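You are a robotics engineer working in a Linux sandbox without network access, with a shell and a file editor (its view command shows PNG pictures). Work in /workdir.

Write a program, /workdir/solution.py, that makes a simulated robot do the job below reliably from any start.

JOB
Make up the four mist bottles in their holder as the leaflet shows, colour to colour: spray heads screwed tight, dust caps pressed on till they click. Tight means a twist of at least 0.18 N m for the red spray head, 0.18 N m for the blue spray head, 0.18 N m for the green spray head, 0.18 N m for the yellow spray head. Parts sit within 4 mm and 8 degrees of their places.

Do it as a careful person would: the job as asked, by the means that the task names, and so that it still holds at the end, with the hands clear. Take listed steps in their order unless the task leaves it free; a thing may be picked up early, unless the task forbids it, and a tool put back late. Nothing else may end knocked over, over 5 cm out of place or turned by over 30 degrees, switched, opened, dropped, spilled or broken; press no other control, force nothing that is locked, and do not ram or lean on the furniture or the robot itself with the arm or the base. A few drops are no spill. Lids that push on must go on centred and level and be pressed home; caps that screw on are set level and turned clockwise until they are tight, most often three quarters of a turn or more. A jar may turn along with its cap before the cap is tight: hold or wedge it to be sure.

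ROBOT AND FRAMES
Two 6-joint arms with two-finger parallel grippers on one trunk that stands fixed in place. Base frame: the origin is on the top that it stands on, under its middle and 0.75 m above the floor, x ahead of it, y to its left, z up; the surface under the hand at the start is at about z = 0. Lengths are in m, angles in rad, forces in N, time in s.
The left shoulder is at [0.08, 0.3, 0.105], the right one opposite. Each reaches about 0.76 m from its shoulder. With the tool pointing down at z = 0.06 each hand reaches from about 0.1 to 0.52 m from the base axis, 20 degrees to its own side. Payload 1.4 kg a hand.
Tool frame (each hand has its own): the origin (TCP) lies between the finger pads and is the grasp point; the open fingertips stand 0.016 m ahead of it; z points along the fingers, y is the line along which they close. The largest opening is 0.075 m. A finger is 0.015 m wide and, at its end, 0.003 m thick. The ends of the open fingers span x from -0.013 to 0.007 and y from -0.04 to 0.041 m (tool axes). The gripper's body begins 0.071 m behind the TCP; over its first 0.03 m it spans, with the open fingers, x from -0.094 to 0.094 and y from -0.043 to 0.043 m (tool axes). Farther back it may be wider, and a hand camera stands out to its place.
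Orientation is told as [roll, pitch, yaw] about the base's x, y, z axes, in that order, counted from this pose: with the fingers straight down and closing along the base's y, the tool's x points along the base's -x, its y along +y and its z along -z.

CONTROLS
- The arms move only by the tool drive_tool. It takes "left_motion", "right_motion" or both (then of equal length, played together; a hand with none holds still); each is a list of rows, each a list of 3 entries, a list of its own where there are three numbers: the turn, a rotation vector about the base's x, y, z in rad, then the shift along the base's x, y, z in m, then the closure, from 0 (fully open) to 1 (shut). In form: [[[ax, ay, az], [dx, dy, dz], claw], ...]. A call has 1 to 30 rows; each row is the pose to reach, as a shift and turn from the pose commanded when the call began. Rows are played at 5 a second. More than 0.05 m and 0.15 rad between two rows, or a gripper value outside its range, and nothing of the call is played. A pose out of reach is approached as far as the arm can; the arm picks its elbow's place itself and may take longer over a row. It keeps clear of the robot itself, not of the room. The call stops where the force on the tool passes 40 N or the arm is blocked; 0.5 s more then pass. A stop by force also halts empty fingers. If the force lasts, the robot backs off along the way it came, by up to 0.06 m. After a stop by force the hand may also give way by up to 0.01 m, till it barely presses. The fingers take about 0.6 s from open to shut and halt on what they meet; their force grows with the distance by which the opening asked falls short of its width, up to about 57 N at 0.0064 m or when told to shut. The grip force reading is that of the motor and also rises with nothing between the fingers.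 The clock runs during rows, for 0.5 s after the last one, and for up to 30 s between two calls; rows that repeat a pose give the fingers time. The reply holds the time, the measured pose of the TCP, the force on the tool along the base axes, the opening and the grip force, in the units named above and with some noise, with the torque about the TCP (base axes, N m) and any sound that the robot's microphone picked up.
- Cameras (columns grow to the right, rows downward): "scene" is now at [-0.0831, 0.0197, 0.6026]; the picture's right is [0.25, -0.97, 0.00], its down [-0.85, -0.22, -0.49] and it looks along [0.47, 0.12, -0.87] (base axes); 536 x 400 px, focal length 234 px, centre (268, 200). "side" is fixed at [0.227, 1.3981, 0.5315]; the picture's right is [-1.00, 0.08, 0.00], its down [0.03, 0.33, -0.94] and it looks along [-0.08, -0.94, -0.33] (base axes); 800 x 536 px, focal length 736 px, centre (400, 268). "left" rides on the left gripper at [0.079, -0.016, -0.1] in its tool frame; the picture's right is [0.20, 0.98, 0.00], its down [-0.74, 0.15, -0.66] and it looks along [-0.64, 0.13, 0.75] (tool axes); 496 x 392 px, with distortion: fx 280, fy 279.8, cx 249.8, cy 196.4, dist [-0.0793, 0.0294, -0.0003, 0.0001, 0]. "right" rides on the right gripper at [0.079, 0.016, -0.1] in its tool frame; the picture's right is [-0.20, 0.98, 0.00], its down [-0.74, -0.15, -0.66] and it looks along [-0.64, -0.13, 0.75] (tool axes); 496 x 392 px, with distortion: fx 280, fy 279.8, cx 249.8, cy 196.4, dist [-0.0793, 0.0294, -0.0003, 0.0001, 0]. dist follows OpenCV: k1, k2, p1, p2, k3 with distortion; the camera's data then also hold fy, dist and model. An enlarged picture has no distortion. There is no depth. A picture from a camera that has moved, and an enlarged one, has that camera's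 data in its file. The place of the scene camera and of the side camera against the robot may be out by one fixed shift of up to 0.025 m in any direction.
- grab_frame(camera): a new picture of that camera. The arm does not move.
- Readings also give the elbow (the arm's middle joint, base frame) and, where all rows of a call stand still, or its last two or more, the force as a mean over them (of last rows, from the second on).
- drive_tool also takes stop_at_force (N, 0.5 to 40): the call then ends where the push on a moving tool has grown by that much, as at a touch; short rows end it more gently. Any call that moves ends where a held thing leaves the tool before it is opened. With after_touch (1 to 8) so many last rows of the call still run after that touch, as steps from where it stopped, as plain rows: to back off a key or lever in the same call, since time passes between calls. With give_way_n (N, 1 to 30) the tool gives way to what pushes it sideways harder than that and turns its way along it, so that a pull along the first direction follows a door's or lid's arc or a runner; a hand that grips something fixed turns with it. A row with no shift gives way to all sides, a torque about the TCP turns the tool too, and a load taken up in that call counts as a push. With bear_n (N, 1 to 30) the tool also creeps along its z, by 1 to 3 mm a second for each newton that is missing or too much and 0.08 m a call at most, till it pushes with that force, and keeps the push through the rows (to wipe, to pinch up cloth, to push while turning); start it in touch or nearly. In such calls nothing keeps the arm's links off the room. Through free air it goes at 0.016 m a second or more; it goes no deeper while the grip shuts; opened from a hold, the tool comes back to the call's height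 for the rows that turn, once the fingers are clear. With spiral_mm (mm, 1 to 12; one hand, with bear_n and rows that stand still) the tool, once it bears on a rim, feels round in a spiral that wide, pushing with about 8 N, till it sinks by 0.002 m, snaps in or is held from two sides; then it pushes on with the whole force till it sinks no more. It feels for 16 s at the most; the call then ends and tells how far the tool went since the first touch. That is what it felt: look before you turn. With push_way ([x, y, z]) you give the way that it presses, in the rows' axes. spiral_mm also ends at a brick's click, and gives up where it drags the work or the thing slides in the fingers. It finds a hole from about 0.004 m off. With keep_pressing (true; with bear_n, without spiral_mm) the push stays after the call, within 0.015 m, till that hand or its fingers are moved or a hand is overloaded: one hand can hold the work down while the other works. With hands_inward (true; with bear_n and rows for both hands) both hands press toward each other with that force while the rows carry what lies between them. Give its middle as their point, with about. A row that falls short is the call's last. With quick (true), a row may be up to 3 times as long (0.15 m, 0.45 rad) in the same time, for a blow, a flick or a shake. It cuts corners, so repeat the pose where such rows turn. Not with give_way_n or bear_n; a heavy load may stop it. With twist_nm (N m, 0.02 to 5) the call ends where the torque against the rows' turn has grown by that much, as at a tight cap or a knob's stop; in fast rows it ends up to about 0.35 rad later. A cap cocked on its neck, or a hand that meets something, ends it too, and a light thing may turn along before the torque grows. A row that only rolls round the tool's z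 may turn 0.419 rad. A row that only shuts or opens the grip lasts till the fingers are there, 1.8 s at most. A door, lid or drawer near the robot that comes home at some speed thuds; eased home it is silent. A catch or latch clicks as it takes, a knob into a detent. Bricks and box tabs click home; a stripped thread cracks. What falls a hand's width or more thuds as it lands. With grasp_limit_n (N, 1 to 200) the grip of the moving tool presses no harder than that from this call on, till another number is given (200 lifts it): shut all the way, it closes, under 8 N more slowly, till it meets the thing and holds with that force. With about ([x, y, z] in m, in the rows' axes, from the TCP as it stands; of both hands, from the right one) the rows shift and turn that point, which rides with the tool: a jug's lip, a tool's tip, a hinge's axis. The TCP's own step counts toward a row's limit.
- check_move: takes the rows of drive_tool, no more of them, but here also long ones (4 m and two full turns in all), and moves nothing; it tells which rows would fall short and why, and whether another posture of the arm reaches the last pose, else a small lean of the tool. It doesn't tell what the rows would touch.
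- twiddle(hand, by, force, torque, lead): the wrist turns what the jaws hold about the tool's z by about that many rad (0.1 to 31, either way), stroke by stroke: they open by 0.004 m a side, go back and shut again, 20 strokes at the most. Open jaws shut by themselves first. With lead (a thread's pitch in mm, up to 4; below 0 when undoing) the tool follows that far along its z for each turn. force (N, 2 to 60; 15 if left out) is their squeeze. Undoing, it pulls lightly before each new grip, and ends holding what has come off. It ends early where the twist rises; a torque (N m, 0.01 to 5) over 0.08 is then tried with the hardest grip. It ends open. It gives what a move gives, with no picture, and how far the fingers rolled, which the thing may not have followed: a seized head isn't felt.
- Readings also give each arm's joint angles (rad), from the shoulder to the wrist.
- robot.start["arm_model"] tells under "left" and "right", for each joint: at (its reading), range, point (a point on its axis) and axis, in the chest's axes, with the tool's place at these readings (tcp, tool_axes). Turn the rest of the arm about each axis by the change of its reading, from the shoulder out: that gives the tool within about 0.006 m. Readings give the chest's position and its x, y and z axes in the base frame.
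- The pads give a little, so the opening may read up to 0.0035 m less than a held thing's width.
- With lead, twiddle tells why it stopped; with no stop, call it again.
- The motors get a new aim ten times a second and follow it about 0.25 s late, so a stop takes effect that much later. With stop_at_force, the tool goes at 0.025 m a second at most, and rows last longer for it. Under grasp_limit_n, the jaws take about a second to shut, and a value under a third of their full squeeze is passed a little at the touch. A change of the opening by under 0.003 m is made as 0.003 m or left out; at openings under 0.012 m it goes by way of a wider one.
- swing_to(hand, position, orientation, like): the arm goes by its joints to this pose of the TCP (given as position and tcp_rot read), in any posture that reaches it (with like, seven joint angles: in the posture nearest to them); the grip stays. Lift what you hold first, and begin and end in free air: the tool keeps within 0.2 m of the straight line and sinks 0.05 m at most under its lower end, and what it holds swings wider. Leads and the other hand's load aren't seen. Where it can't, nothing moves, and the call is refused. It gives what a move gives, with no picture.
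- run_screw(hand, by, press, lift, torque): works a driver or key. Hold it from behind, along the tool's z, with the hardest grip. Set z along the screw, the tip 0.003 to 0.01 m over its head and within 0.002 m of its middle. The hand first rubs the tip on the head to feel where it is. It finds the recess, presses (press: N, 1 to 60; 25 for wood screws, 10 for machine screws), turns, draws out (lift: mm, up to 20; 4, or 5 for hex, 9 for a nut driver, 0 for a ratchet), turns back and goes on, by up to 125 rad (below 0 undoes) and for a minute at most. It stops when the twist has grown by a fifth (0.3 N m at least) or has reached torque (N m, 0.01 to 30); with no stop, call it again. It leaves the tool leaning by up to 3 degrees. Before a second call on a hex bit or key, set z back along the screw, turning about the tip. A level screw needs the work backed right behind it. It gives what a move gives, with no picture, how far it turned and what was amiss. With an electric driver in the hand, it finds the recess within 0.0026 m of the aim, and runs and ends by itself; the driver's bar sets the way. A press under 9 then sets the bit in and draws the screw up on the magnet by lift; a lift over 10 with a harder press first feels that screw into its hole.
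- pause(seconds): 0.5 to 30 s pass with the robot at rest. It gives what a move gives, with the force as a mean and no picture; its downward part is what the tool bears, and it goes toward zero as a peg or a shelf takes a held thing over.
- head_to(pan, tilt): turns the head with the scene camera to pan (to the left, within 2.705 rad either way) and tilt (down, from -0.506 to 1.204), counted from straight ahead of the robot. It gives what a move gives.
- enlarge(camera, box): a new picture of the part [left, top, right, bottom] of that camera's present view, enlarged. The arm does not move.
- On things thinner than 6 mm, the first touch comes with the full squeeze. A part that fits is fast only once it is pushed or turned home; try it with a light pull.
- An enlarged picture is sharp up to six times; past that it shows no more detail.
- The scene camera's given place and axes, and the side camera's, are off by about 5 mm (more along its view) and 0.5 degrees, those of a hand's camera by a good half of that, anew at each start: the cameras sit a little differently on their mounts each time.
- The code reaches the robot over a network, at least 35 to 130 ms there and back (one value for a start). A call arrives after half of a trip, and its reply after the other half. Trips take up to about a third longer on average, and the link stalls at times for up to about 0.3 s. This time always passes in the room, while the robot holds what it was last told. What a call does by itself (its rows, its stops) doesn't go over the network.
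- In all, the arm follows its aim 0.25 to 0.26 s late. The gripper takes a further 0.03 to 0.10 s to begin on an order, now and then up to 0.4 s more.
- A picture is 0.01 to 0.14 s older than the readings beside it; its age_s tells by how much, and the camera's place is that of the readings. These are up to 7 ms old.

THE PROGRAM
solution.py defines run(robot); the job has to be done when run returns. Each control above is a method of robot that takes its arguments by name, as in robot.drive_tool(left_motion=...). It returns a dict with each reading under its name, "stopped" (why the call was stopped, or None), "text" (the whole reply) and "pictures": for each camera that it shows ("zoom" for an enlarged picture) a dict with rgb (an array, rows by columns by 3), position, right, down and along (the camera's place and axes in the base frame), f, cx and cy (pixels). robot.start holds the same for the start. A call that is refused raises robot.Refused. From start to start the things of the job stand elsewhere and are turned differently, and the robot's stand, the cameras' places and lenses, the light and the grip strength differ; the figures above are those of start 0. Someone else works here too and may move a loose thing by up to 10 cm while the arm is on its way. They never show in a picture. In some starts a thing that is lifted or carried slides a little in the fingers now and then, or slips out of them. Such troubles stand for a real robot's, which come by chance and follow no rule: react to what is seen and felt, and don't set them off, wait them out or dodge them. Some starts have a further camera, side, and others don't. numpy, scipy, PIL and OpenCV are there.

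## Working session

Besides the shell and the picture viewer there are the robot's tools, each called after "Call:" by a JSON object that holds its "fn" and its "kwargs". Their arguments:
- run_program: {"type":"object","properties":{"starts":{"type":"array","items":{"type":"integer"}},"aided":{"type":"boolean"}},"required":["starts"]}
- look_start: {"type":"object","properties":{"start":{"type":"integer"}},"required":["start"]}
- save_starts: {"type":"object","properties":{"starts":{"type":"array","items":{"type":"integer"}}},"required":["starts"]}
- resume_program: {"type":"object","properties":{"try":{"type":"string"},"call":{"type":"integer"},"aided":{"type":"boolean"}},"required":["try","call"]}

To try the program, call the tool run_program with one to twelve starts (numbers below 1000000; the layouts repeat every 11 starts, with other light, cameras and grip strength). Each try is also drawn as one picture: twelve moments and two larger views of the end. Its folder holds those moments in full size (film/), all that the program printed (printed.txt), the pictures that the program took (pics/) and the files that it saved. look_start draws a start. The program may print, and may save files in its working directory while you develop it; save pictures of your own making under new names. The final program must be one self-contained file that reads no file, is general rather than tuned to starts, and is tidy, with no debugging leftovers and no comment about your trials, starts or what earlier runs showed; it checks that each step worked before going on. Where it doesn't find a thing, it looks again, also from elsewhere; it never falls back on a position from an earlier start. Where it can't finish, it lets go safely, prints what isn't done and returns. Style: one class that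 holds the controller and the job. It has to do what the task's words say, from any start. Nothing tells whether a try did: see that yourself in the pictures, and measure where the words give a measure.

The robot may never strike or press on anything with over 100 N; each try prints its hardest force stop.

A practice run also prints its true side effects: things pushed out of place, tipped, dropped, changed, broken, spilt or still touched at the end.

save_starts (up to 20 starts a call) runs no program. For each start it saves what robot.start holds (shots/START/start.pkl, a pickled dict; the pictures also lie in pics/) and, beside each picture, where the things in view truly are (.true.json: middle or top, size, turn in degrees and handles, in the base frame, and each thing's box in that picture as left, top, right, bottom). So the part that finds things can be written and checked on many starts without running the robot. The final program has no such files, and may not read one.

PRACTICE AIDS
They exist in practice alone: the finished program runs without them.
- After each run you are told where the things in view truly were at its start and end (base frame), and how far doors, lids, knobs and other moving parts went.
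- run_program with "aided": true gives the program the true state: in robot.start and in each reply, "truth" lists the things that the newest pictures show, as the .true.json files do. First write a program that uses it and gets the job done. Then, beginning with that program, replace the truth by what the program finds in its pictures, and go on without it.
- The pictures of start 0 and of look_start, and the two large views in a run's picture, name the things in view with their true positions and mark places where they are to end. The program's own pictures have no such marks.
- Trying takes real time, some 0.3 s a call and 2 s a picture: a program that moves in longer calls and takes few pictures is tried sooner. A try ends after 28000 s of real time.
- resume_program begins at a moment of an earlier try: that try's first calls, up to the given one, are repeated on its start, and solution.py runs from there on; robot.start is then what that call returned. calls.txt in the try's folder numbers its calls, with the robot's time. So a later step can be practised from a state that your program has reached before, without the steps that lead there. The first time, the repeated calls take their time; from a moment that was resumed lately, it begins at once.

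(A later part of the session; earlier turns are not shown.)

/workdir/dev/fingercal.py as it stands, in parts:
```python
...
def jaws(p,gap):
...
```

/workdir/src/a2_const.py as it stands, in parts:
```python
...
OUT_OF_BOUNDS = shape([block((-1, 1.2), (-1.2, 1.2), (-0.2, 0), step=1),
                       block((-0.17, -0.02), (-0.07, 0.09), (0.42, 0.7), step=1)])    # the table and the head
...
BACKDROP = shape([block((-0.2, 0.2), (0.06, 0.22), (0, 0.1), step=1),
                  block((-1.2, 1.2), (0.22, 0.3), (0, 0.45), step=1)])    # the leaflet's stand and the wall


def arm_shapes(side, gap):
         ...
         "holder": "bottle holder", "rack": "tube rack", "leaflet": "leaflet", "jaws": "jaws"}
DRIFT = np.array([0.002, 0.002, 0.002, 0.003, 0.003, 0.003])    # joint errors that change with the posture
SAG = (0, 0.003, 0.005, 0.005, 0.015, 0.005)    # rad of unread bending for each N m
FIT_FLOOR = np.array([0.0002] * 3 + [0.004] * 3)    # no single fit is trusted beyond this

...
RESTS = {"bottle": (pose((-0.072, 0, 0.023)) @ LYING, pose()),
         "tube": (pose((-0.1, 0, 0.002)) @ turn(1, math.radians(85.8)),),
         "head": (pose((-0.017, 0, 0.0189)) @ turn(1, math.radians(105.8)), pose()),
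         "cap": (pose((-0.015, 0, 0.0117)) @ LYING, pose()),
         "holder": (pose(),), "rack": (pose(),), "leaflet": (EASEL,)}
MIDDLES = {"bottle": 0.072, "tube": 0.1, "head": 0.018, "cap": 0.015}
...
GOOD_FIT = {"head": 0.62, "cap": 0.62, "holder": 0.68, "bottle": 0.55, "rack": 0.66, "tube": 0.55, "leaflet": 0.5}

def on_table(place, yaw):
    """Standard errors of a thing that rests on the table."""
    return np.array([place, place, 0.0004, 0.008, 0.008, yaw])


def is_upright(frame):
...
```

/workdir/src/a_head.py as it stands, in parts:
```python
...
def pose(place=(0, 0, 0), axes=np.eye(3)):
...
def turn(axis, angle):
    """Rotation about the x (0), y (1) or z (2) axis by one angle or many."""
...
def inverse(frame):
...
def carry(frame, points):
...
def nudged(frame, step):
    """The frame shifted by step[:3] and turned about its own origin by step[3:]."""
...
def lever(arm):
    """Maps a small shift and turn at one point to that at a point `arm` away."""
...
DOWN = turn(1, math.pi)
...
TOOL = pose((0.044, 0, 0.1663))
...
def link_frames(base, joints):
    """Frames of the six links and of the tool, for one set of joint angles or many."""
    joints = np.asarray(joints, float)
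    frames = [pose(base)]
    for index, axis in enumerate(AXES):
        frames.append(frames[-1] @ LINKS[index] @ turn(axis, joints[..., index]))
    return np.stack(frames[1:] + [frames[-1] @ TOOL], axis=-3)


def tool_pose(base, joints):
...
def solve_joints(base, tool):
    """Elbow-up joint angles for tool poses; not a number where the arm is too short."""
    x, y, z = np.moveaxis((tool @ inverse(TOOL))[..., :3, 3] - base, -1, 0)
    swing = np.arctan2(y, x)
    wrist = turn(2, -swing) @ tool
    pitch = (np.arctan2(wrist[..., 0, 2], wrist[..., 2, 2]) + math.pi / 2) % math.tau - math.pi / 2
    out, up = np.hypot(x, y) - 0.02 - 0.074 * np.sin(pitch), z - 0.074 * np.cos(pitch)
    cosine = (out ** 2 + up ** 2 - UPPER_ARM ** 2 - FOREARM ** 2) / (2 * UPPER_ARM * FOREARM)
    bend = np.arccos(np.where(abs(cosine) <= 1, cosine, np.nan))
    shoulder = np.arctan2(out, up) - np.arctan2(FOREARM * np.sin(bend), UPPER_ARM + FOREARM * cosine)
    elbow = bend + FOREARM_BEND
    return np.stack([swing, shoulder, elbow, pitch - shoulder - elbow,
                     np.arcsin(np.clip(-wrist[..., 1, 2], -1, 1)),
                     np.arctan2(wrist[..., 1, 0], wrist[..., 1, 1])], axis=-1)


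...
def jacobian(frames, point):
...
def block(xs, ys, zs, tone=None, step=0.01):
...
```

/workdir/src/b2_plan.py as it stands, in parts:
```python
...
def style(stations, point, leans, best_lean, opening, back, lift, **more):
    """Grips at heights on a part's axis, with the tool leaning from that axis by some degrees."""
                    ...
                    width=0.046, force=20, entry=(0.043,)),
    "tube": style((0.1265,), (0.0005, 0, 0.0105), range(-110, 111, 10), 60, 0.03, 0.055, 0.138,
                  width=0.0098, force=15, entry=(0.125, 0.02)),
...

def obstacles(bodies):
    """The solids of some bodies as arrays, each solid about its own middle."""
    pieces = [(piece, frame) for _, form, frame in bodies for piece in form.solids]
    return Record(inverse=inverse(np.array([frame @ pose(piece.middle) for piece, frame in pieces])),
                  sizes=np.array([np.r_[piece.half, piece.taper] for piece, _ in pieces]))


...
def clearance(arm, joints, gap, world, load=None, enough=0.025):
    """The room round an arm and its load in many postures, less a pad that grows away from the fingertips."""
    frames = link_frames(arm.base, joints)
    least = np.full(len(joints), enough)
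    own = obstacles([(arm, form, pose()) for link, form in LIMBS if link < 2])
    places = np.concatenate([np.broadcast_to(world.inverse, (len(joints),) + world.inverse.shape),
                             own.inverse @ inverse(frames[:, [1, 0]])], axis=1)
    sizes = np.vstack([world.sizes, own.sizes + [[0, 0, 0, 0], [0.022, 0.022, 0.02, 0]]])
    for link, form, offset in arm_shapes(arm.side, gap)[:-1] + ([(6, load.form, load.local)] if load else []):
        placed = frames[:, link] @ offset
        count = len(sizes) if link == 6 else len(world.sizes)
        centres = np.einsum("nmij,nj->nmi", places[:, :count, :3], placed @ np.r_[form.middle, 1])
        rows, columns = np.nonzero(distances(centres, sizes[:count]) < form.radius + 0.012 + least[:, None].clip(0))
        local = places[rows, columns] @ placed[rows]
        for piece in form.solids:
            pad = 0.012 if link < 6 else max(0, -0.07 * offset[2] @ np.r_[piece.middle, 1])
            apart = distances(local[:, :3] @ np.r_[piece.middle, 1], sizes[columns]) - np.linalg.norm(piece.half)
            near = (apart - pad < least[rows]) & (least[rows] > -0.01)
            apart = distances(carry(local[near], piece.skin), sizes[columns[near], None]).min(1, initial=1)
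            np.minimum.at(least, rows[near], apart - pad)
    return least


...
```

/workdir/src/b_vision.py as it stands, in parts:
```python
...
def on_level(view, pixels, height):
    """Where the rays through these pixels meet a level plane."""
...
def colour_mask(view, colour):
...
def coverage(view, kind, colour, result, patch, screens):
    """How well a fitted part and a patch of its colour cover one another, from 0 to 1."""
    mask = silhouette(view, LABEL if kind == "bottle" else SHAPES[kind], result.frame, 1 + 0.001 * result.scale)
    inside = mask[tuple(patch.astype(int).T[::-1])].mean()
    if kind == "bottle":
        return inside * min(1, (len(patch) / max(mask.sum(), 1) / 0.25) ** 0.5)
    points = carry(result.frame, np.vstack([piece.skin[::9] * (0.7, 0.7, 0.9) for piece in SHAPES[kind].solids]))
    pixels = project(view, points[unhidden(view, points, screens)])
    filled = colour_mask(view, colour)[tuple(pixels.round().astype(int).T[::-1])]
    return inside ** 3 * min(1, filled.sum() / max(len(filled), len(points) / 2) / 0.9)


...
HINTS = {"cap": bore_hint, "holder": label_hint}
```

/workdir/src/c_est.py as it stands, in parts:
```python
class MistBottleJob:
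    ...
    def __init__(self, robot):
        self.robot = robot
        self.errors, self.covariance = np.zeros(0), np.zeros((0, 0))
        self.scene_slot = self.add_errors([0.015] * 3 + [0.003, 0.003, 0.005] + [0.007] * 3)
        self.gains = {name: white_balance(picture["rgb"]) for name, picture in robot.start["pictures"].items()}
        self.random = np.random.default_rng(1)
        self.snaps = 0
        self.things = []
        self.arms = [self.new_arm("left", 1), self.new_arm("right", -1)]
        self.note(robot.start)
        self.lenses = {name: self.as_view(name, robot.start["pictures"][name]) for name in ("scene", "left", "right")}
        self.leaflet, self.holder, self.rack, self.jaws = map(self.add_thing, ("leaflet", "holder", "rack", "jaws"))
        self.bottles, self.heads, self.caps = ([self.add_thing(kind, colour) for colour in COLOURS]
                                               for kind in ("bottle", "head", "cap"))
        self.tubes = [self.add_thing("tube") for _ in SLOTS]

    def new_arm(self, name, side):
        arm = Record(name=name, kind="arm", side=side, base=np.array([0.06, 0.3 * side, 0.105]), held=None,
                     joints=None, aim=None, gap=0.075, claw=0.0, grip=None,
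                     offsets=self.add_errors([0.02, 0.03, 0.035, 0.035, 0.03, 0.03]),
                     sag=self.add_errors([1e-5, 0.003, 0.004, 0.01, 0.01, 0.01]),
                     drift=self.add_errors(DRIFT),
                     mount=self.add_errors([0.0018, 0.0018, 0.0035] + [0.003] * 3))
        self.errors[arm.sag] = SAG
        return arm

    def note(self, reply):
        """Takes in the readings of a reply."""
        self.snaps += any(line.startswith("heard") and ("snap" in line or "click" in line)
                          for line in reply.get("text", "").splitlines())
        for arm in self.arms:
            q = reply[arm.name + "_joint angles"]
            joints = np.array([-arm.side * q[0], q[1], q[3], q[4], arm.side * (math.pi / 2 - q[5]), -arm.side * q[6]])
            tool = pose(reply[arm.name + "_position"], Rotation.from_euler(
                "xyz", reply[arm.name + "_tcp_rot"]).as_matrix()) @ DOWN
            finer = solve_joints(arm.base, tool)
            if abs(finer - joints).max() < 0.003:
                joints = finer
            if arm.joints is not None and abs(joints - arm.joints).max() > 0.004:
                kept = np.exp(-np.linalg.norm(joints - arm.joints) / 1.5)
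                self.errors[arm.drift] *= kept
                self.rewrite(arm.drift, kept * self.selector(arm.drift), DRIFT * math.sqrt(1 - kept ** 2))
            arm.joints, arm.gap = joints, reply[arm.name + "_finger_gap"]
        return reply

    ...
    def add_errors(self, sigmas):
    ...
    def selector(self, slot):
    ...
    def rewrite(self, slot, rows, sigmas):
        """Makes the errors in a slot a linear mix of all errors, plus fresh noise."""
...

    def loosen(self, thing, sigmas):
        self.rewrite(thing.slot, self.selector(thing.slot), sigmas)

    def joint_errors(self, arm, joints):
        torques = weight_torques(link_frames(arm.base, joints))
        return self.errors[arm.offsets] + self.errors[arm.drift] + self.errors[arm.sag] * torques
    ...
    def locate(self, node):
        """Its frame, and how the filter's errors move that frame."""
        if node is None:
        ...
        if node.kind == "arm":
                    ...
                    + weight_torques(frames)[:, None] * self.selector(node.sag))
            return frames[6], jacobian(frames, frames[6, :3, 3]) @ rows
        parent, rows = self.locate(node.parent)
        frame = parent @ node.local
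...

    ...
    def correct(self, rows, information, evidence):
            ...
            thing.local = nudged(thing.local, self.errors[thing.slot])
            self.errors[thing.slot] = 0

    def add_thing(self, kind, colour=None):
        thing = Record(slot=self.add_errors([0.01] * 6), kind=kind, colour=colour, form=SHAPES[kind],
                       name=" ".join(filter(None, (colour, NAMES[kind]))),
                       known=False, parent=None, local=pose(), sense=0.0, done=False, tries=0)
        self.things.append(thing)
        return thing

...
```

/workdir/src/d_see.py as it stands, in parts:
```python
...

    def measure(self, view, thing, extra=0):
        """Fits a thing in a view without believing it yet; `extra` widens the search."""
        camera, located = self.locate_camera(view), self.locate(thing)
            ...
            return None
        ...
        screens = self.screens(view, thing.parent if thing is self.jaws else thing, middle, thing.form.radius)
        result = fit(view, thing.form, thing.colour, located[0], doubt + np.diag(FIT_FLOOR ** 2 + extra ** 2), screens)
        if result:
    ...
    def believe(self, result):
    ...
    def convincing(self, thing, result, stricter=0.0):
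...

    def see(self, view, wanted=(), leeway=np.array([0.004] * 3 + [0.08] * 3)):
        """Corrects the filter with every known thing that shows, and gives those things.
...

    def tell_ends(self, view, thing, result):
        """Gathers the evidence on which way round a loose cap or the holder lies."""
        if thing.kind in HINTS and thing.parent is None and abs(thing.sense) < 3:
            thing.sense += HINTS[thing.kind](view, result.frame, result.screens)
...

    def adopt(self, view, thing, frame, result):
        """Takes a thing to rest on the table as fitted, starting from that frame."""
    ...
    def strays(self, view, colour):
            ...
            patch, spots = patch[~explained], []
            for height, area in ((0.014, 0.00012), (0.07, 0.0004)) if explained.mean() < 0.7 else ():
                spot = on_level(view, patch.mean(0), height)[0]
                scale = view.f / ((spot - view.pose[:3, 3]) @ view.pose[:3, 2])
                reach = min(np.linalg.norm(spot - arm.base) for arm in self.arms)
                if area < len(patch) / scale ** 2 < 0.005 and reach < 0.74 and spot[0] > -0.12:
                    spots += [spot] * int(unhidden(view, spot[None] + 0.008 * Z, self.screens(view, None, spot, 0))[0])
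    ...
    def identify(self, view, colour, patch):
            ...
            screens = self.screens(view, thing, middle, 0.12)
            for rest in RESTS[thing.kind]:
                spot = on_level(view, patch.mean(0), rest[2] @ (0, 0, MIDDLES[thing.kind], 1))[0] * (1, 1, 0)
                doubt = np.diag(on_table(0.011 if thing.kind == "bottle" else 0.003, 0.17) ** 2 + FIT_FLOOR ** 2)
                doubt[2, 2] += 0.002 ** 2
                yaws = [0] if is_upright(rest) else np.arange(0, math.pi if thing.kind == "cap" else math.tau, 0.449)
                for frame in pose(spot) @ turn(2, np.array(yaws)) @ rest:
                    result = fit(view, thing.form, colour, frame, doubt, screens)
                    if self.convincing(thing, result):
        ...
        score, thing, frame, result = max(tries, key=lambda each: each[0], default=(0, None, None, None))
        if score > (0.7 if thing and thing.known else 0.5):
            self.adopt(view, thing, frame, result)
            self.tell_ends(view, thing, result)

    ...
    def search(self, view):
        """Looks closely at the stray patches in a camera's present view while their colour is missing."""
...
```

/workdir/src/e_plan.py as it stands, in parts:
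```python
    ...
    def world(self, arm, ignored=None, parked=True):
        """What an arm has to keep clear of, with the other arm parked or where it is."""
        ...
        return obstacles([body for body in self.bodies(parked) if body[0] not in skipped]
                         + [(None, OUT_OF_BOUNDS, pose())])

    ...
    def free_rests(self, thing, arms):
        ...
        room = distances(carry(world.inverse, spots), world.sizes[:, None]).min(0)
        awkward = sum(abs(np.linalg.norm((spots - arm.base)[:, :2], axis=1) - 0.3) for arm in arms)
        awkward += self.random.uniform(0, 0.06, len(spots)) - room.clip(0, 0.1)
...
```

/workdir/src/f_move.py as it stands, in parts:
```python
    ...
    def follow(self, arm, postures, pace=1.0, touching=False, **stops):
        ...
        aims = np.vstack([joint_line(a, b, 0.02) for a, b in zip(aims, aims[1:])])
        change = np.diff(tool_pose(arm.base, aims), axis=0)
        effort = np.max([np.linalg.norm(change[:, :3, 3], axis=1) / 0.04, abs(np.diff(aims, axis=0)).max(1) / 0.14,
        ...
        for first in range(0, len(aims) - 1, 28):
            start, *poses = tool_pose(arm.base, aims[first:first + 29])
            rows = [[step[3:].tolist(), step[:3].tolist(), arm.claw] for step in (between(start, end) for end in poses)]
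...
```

View /tmp/a.png

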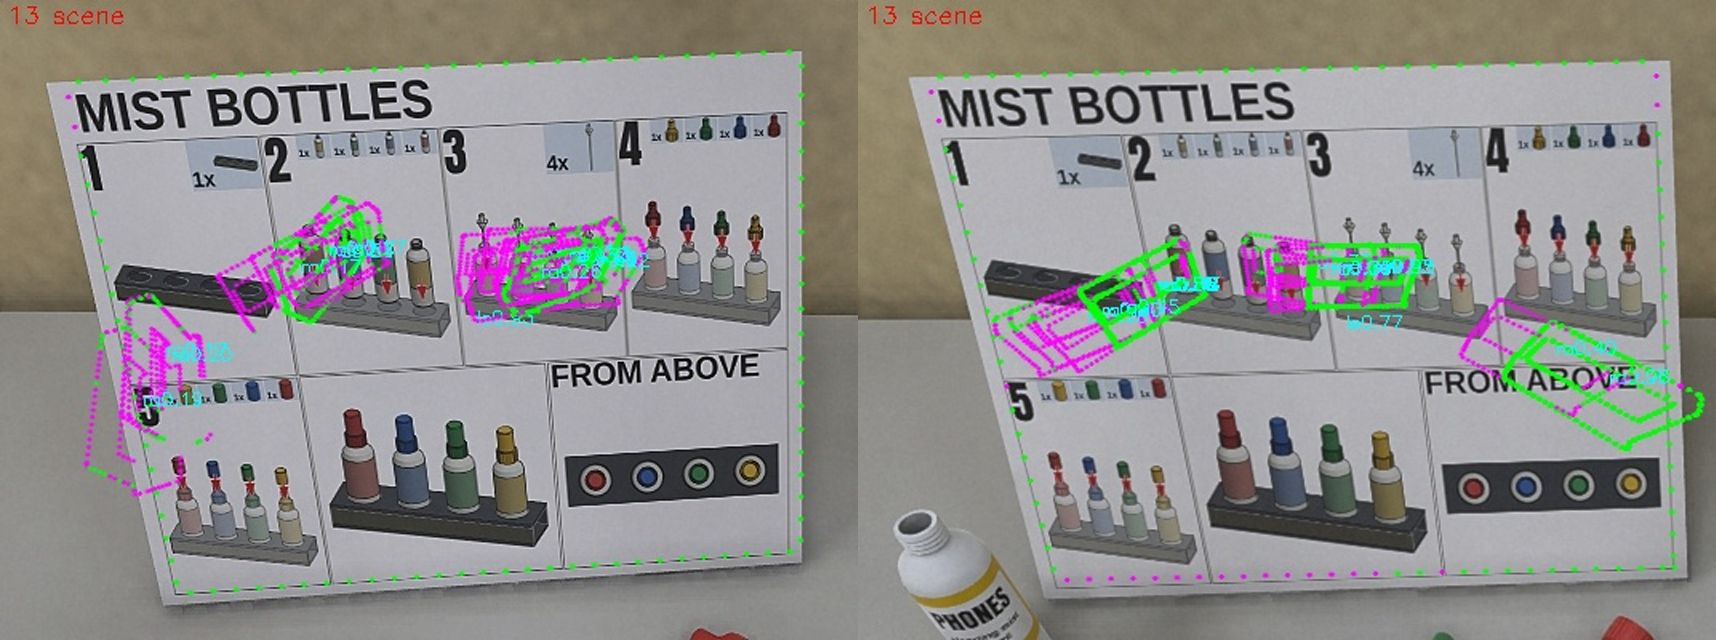

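```bash
cd /workdir/src; cp -r /workdir/src /workdir/dev/src_bak1; python - <<'EOF'
def sub(p,*pairs):
    s=open(p).read()
    for a,b in pairs:
        assert s.count(a)==1,(p,a,s.count(a))
        s=s.replace(a,b)
    open(p,'w').write(s)
sub('a_head.py',
('''    frames = [pose(base)]
''','''    frames = [base]
'''),
('''    x, y, z = np.moveaxis((tool @ inverse(TOOL))[..., :3, 3] - base, -1, 0)
''','''    tool = inverse(base) @ tool
    x, y, z = np.moveaxis((tool @ inverse(TOOL))[..., :3, 3], -1, 0)
'''))
sub('a2_const.py',
('''DRIFT = np.array([0.002, 0.002, 0.002, 0.003, 0.003, 0.003])''','''DRIFT = np.array([0.003, 0.003, 0.003, 0.004, 0.004, 0.004])'''),
('''FIT_FLOOR =''','''WELL_READ = ((0.14, 0, 0), (0.36, 0, 0), (0.24, 0, 0.1), (0.24, -0.15, -0.05), (0.24, 0.15, -0.05))    # from a shoulder
FIT_FLOOR ='''),
('''                  block((-1.2, 1.2), (0.22, 0.3), (0, 0.45), step=1)])    # the leaflet's stand and the wall
''','''                  block((-1.2, 1.2), (0.22, 0.3), (0, 0.45), step=1)])    # the leaflet's stand and the wall
SPOTS = np.array(list(itertools.product(np.arange(-0.06, 0.66, 0.04), np.arange(-0.84, 0.85, 0.04), [0.015])))
'''),
('''def on_table(place, yaw):''','''# Standard errors by which a thing may have moved unnoticed: in the jaws, on the table, on another thing.
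SLIP = np.array([0.003, 0.0003, 0.003, 0.012, 0.1, 0.012])
SHOVE = np.array([0.005, 0.005, 0.0008, 0.015, 0.015, 0.12])
PLAY = np.array([0.002, 0.002, 0.003, 0.05, 0.05, 0.01])


def on_table(place, yaw):'''))
sub('b2_plan.py',
('''style((0.1265,), (0.0005, 0, 0.0105), range(-110, 111, 10), 60,''','''style((0.1275,), (0.0005, 0, 0.0105), range(-110, 61, 10), 45,'''),
('''            pad = 0.012 if link < 6 else max(0, -0.07 * offset[2] @ np.r_[piece.middle, 1])
''','''            pad = 0.012 if link < 6 else max(0, -0.07 * offset[2] @ np.r_[piece.middle, 1])
'''),
('''            np.minimum.at(least, rows[near], apart - pad)
''','''            np.minimum.at(least, rows[near], apart - pad if link > 1 else 2.5 * (apart - 0.003))
        if link > 1 and world.floor:
            least = np.minimum(least, carry(placed, form.corners)[..., 2].min(1) - world.floor)
'''),
('''def obstacles(bodies):
    """The solids of some bodies as arrays, each solid about its own middle."""''','''def obstacles(bodies, floor=0.0):
    """The solids of some bodies as arrays, each solid about its own middle, and a height to keep above."""'''),
('''for piece, _ in pieces]))
''','''for piece, _ in pieces]), floor=floor)
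'''))
sub('c_est.py',
('''        self.snaps = 0
''','''        self.snaps, self.floor = 0, 0.0
'''),
('''        self.things = []
        self.arms = [self.new_arm("left", 1), self.new_arm("right", -1)]
''','''        self.things, self.arms = [], []
        self.add_arm("left", 1)
        self.add_arm("right", -1)
'''),
('''    def new_arm(self, name, side):
        arm = Record(name=name, kind="arm", side=side, base=np.array([0.06, 0.3 * side, 0.105]), held=None,
                     joints=None, aim=None, gap=0.075, claw=0.0, grip=None,
                     offsets=self.add_errors([0.02, 0.03, 0.035, 0.035, 0.03, 0.03]),
                     sag=self.add_errors([1e-5, 0.003, 0.004, 0.01, 0.01, 0.01]),
                     drift=self.add_errors(DRIFT),
                     mount=self.add_errors([0.0018, 0.0018, 0.0035] + [0.003] * 3))
        self.errors[arm.sag] = SAG
        return arm
''','''    def add_arm(self, name, side):
        """`home` is where the readings put its shoulder, `base` where that is believed to be."""
        home = pose((0.06, 0.3 * side, 0.105))
        arm = Record(name=name, kind="arm", side=side, home=home, base=home, held=None, retreat=None,
                     joints=None, aim=None, gap=0.075, claw=0.0,
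                     stand=self.add_errors([0.015] * 3 + [0.012, 0.012, 1e-5]),
                     offsets=self.add_errors([0.025, 0.025, 0.03, 0.045, 0.03, 0.045]),
                     sag=self.add_errors([1e-5, 0.002, 0.003, 0.007, 0.007, 0.007]),
                     drift=self.add_errors(DRIFT),
                     mount=self.add_errors([0.002, 0.002, 0.005] + [0.0035] * 3))
        self.errors[arm.sag] = SAG
        self.arms.append(arm)
        for tool in home @ pose(WELL_READ) @ DOWN:
            arm.joints = solve_joints(home, tool)
            frame, rows = self.locate(arm)
            self.observe(rows[:3], (tool - frame)[:3, 3], np.full(3, 0.006))
'''),
('''            finer = solve_joints(arm.base, tool)''','''            finer = solve_joints(arm.home, tool)'''),
('''            if arm.joints is not None and abs(''','''            if abs('''),
('''    def loosen(self, thing, sigmas):
        self.rewrite(thing.slot, self.selector(thing.slot), sigmas)
''','''    def loosen(self, thing, sigmas):
        """Allows for a move of a thing against its parent; a held one turns about the jaws."""
        spread = lever(thing.local[:3, 3] * (thing.parent in self.arms)) * sigmas
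        self.covariance[thing.slot, thing.slot] += spread @ spread.T
'''),
('''            return frames[6], jacobian(frames, frames[6, :3, 3]) @ rows
''','''            return frames[6], (jacobian(frames, frames[6, :3, 3]) @ rows
                               + lever((frames[6] - node.base)[:3, 3]) @ self.selector(node.stand))
'''),
('''            self.errors[thing.slot] = 0

''','''            self.errors[thing.slot] = 0
        for arm in self.arms:
            arm.base = nudged(arm.home, self.errors[arm.stand])

    def observe(self, rows, misses, sigmas):
        self.correct(rows, np.diag(1 / np.square(sigmas)), misses / np.square(sigmas))

'''),
('''sense=0.0, done=False, tries=0)''','''sense=0.0, score=0.0, done=False, tries=0)'''))
sub('d_see.py',
('''    def measure(self, view, thing, extra=0):
        """Fits a thing in a view without believing it yet; `extra` widens the search."""''','''    def measure(self, view, thing):
        """Fits a thing in a view without believing it yet."""'''),
(''' + np.diag(FIT_FLOOR ** 2 + extra ** 2), screens)''',''' + np.diag(FIT_FLOOR ** 2), screens)'''))
s=open('d_see.py').read()
a=s.index('    def see(self');b=s.index('    def tell_ends')
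s=s[:a]+'''    def leeway(self, thing):
        return SLIP if thing.parent in self.arms else PLAY if thing.parent else SHOVE

    def see(self, view, wanted=()):
        """Corrects the filter with every known thing that shows, and gives those things.

        A wanted thing that is not where it should be is sought farther and farther off.
        """
        seen = []
        known = [thing for kind in GOOD_FIT for thing in self.things if thing.kind == kind]
        for thing, widen in [(thing, 0) for thing in known] + list(itertools.product(wanted, (1, 3))):
            if thing.known and thing not in seen:
                before = self.covariance.copy()
                self.loosen(thing, widen * self.leeway(thing))
                result = self.measure(view, thing)
                if self.convincing(thing, result, 0.04 * widen):
                    self.believe(result)
                    self.tell_ends(view, thing, result)
                    seen.append(thing)
                else:
                    self.covariance = before
        return seen

'''+s[b:]
s=s.replace('''if thing.kind in HINTS and thing.parent is None and abs(thing.sense) < 3:''','''if thing.kind in HINTS and thing.parent in [None] + self.arms and thing.sense < 3:''')
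s=s.replace('''            for height, area in ((0.014, 0.00012), (0.07, 0.0004)) if explained.mean() < 0.7 else ():''','''            for height in (0.014, 0.07) if explained.mean() < 0.7 else ():''')
s=s.replace('''                reach = min(np.linalg.norm(spot - arm.base) for arm in self.arms)
                if area < len(patch) / scale ** 2 < 0.005 and reach < 0.74 and spot[0] > -0.12:''','''                if 0.0001 < len(patch) / scale ** 2 < 0.005 and self.distance(spot) < 0.74 and spot[0] > -0.12:''')
s=s.replace('''            for rest in RESTS[thing.kind]:
                spot = on_level(view, patch.mean(0), rest[2] @ (0, 0, MIDDLES[thing.kind], 1))[0] * (1, 1, 0)
                doubt = np.diag(on_table(0.011 if thing.kind == "bottle" else 0.003, 0.17) ** 2 + FIT_FLOOR ** 2)
                doubt[2, 2] += 0.002 ** 2
                yaws = [0] if is_upright(rest) else np.arange(0, math.pi if thing.kind == "cap" else math.tau, 0.449)
                for frame in pose(spot) @ turn(2, np.array(yaws)) @ rest:
''','''            doubt = np.diag(on_table(0.014 if thing.kind == "bottle" else 0.003, 0.17) ** 2 + FIT_FLOOR ** 2)
            doubt[2, 2] += 0.002 ** 2
            for rest, rise in itertools.product(RESTS[thing.kind], (0, -0.024, 0.024)):
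                if rise and not (thing.kind == "bottle" and is_upright(rest)):
                    continue
                spot = on_level(view, patch.mean(0), rest[2] @ (0, 0, MIDDLES[thing.kind] + rise, 1))[0] * (1, 1, 0)
                yaws = [0] if is_upright(rest) else np.arange(0, math.pi if thing.kind == "cap" else math.tau, 0.449)
                for frame in pose(spot) @ turn(2, np.array(yaws)) @ rest:
''')
s=s.replace('''        if score > (0.7 if thing and thing.known else 0.5):
            self.adopt(view, thing, frame, result)
''','''        if score > (thing.score + 0.1 if thing and thing.known else 0.5):
            thing.score = score
            self.adopt(view, thing, frame, result)
''')
s=s.replace('''    def adopt(self, view''','''    def distance(self, point):
        """From the nearer shoulder."""
        return min(np.linalg.norm(point - arm.base[:3, 3]) for arm in self.arms)

    def adopt(self, view''')
open('d_see.py','w').write(s)
sub('b_vision.py',
('''        return inside * min(1, (len(patch) / max(mask.sum(), 1) / 0.25) ** 0.5)''','''        return inside * min(1, (colour_mask(view, colour)[mask].sum() / max(mask.sum(), 1) / 0.16) ** 0.5)'''))
sub('e_plan.py',
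('''                         + [(None, OUT_OF_BOUNDS, pose())])''','''                         + [(None, OUT_OF_BOUNDS, pose())], self.floor)'''),
('''(spots - arm.base)[:, :2]''','''(spots - arm.base[:3, 3])[:, :2]'''))
sub('f_move.py',
('''np.diff(tool_pose(arm.base, aims), axis=0)''','''np.diff(tool_pose(arm.home, aims), axis=0)'''),
('''tool_pose(arm.base, aims[first:first + 29])''','''tool_pose(arm.home, aims[first:first + 29])'''))
EOF
cat /workdir/dev/t4.py | head -40
```

```text
from tools import *
from lay import layout
EASEL=turn(0,math.radians(-30));NONE=np.zeros((0,34,4));ims=[]
for s in list(range(0,22)):
    st=start(s);job=MistBottleJob(NS(start=st));v=job.as_view('scene',st['pictures']['scene']);L=layout(s);res=[];o=f'{s}'
    for k,rest,cell in(('leaflet',EASEL,.012),('holder',pose(),.008),('rack',pose(),.006)):
        t0=time.time();F=scan(v,PATTERNS[k],rest,cell);o+=f' | {k} {time.time()-t0:.1f}s'
        T=None if k=='leaflet' else tframe([t for t in L if 'holder' in t['name']][0]) if k=='holder' else rackframe(L)
        for m,f in F:
            r=fit(v,SHAPES[k],None,f,np.diag(np.square([.012,.012,.012,.01,.01,.05])),NONE)
            o+=f' {m:.2f}/{r.quality if r else 0:.2f}'+('*' if T is not None and np.linalg.norm(T[:2,3]-f[:2,3])<.05 else '')
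            if f is F[0][1]:res.append((k,r))
    print(o)
    if s<12:ims.append(draw(v,res))
sheet(ims,4,w=496)
```

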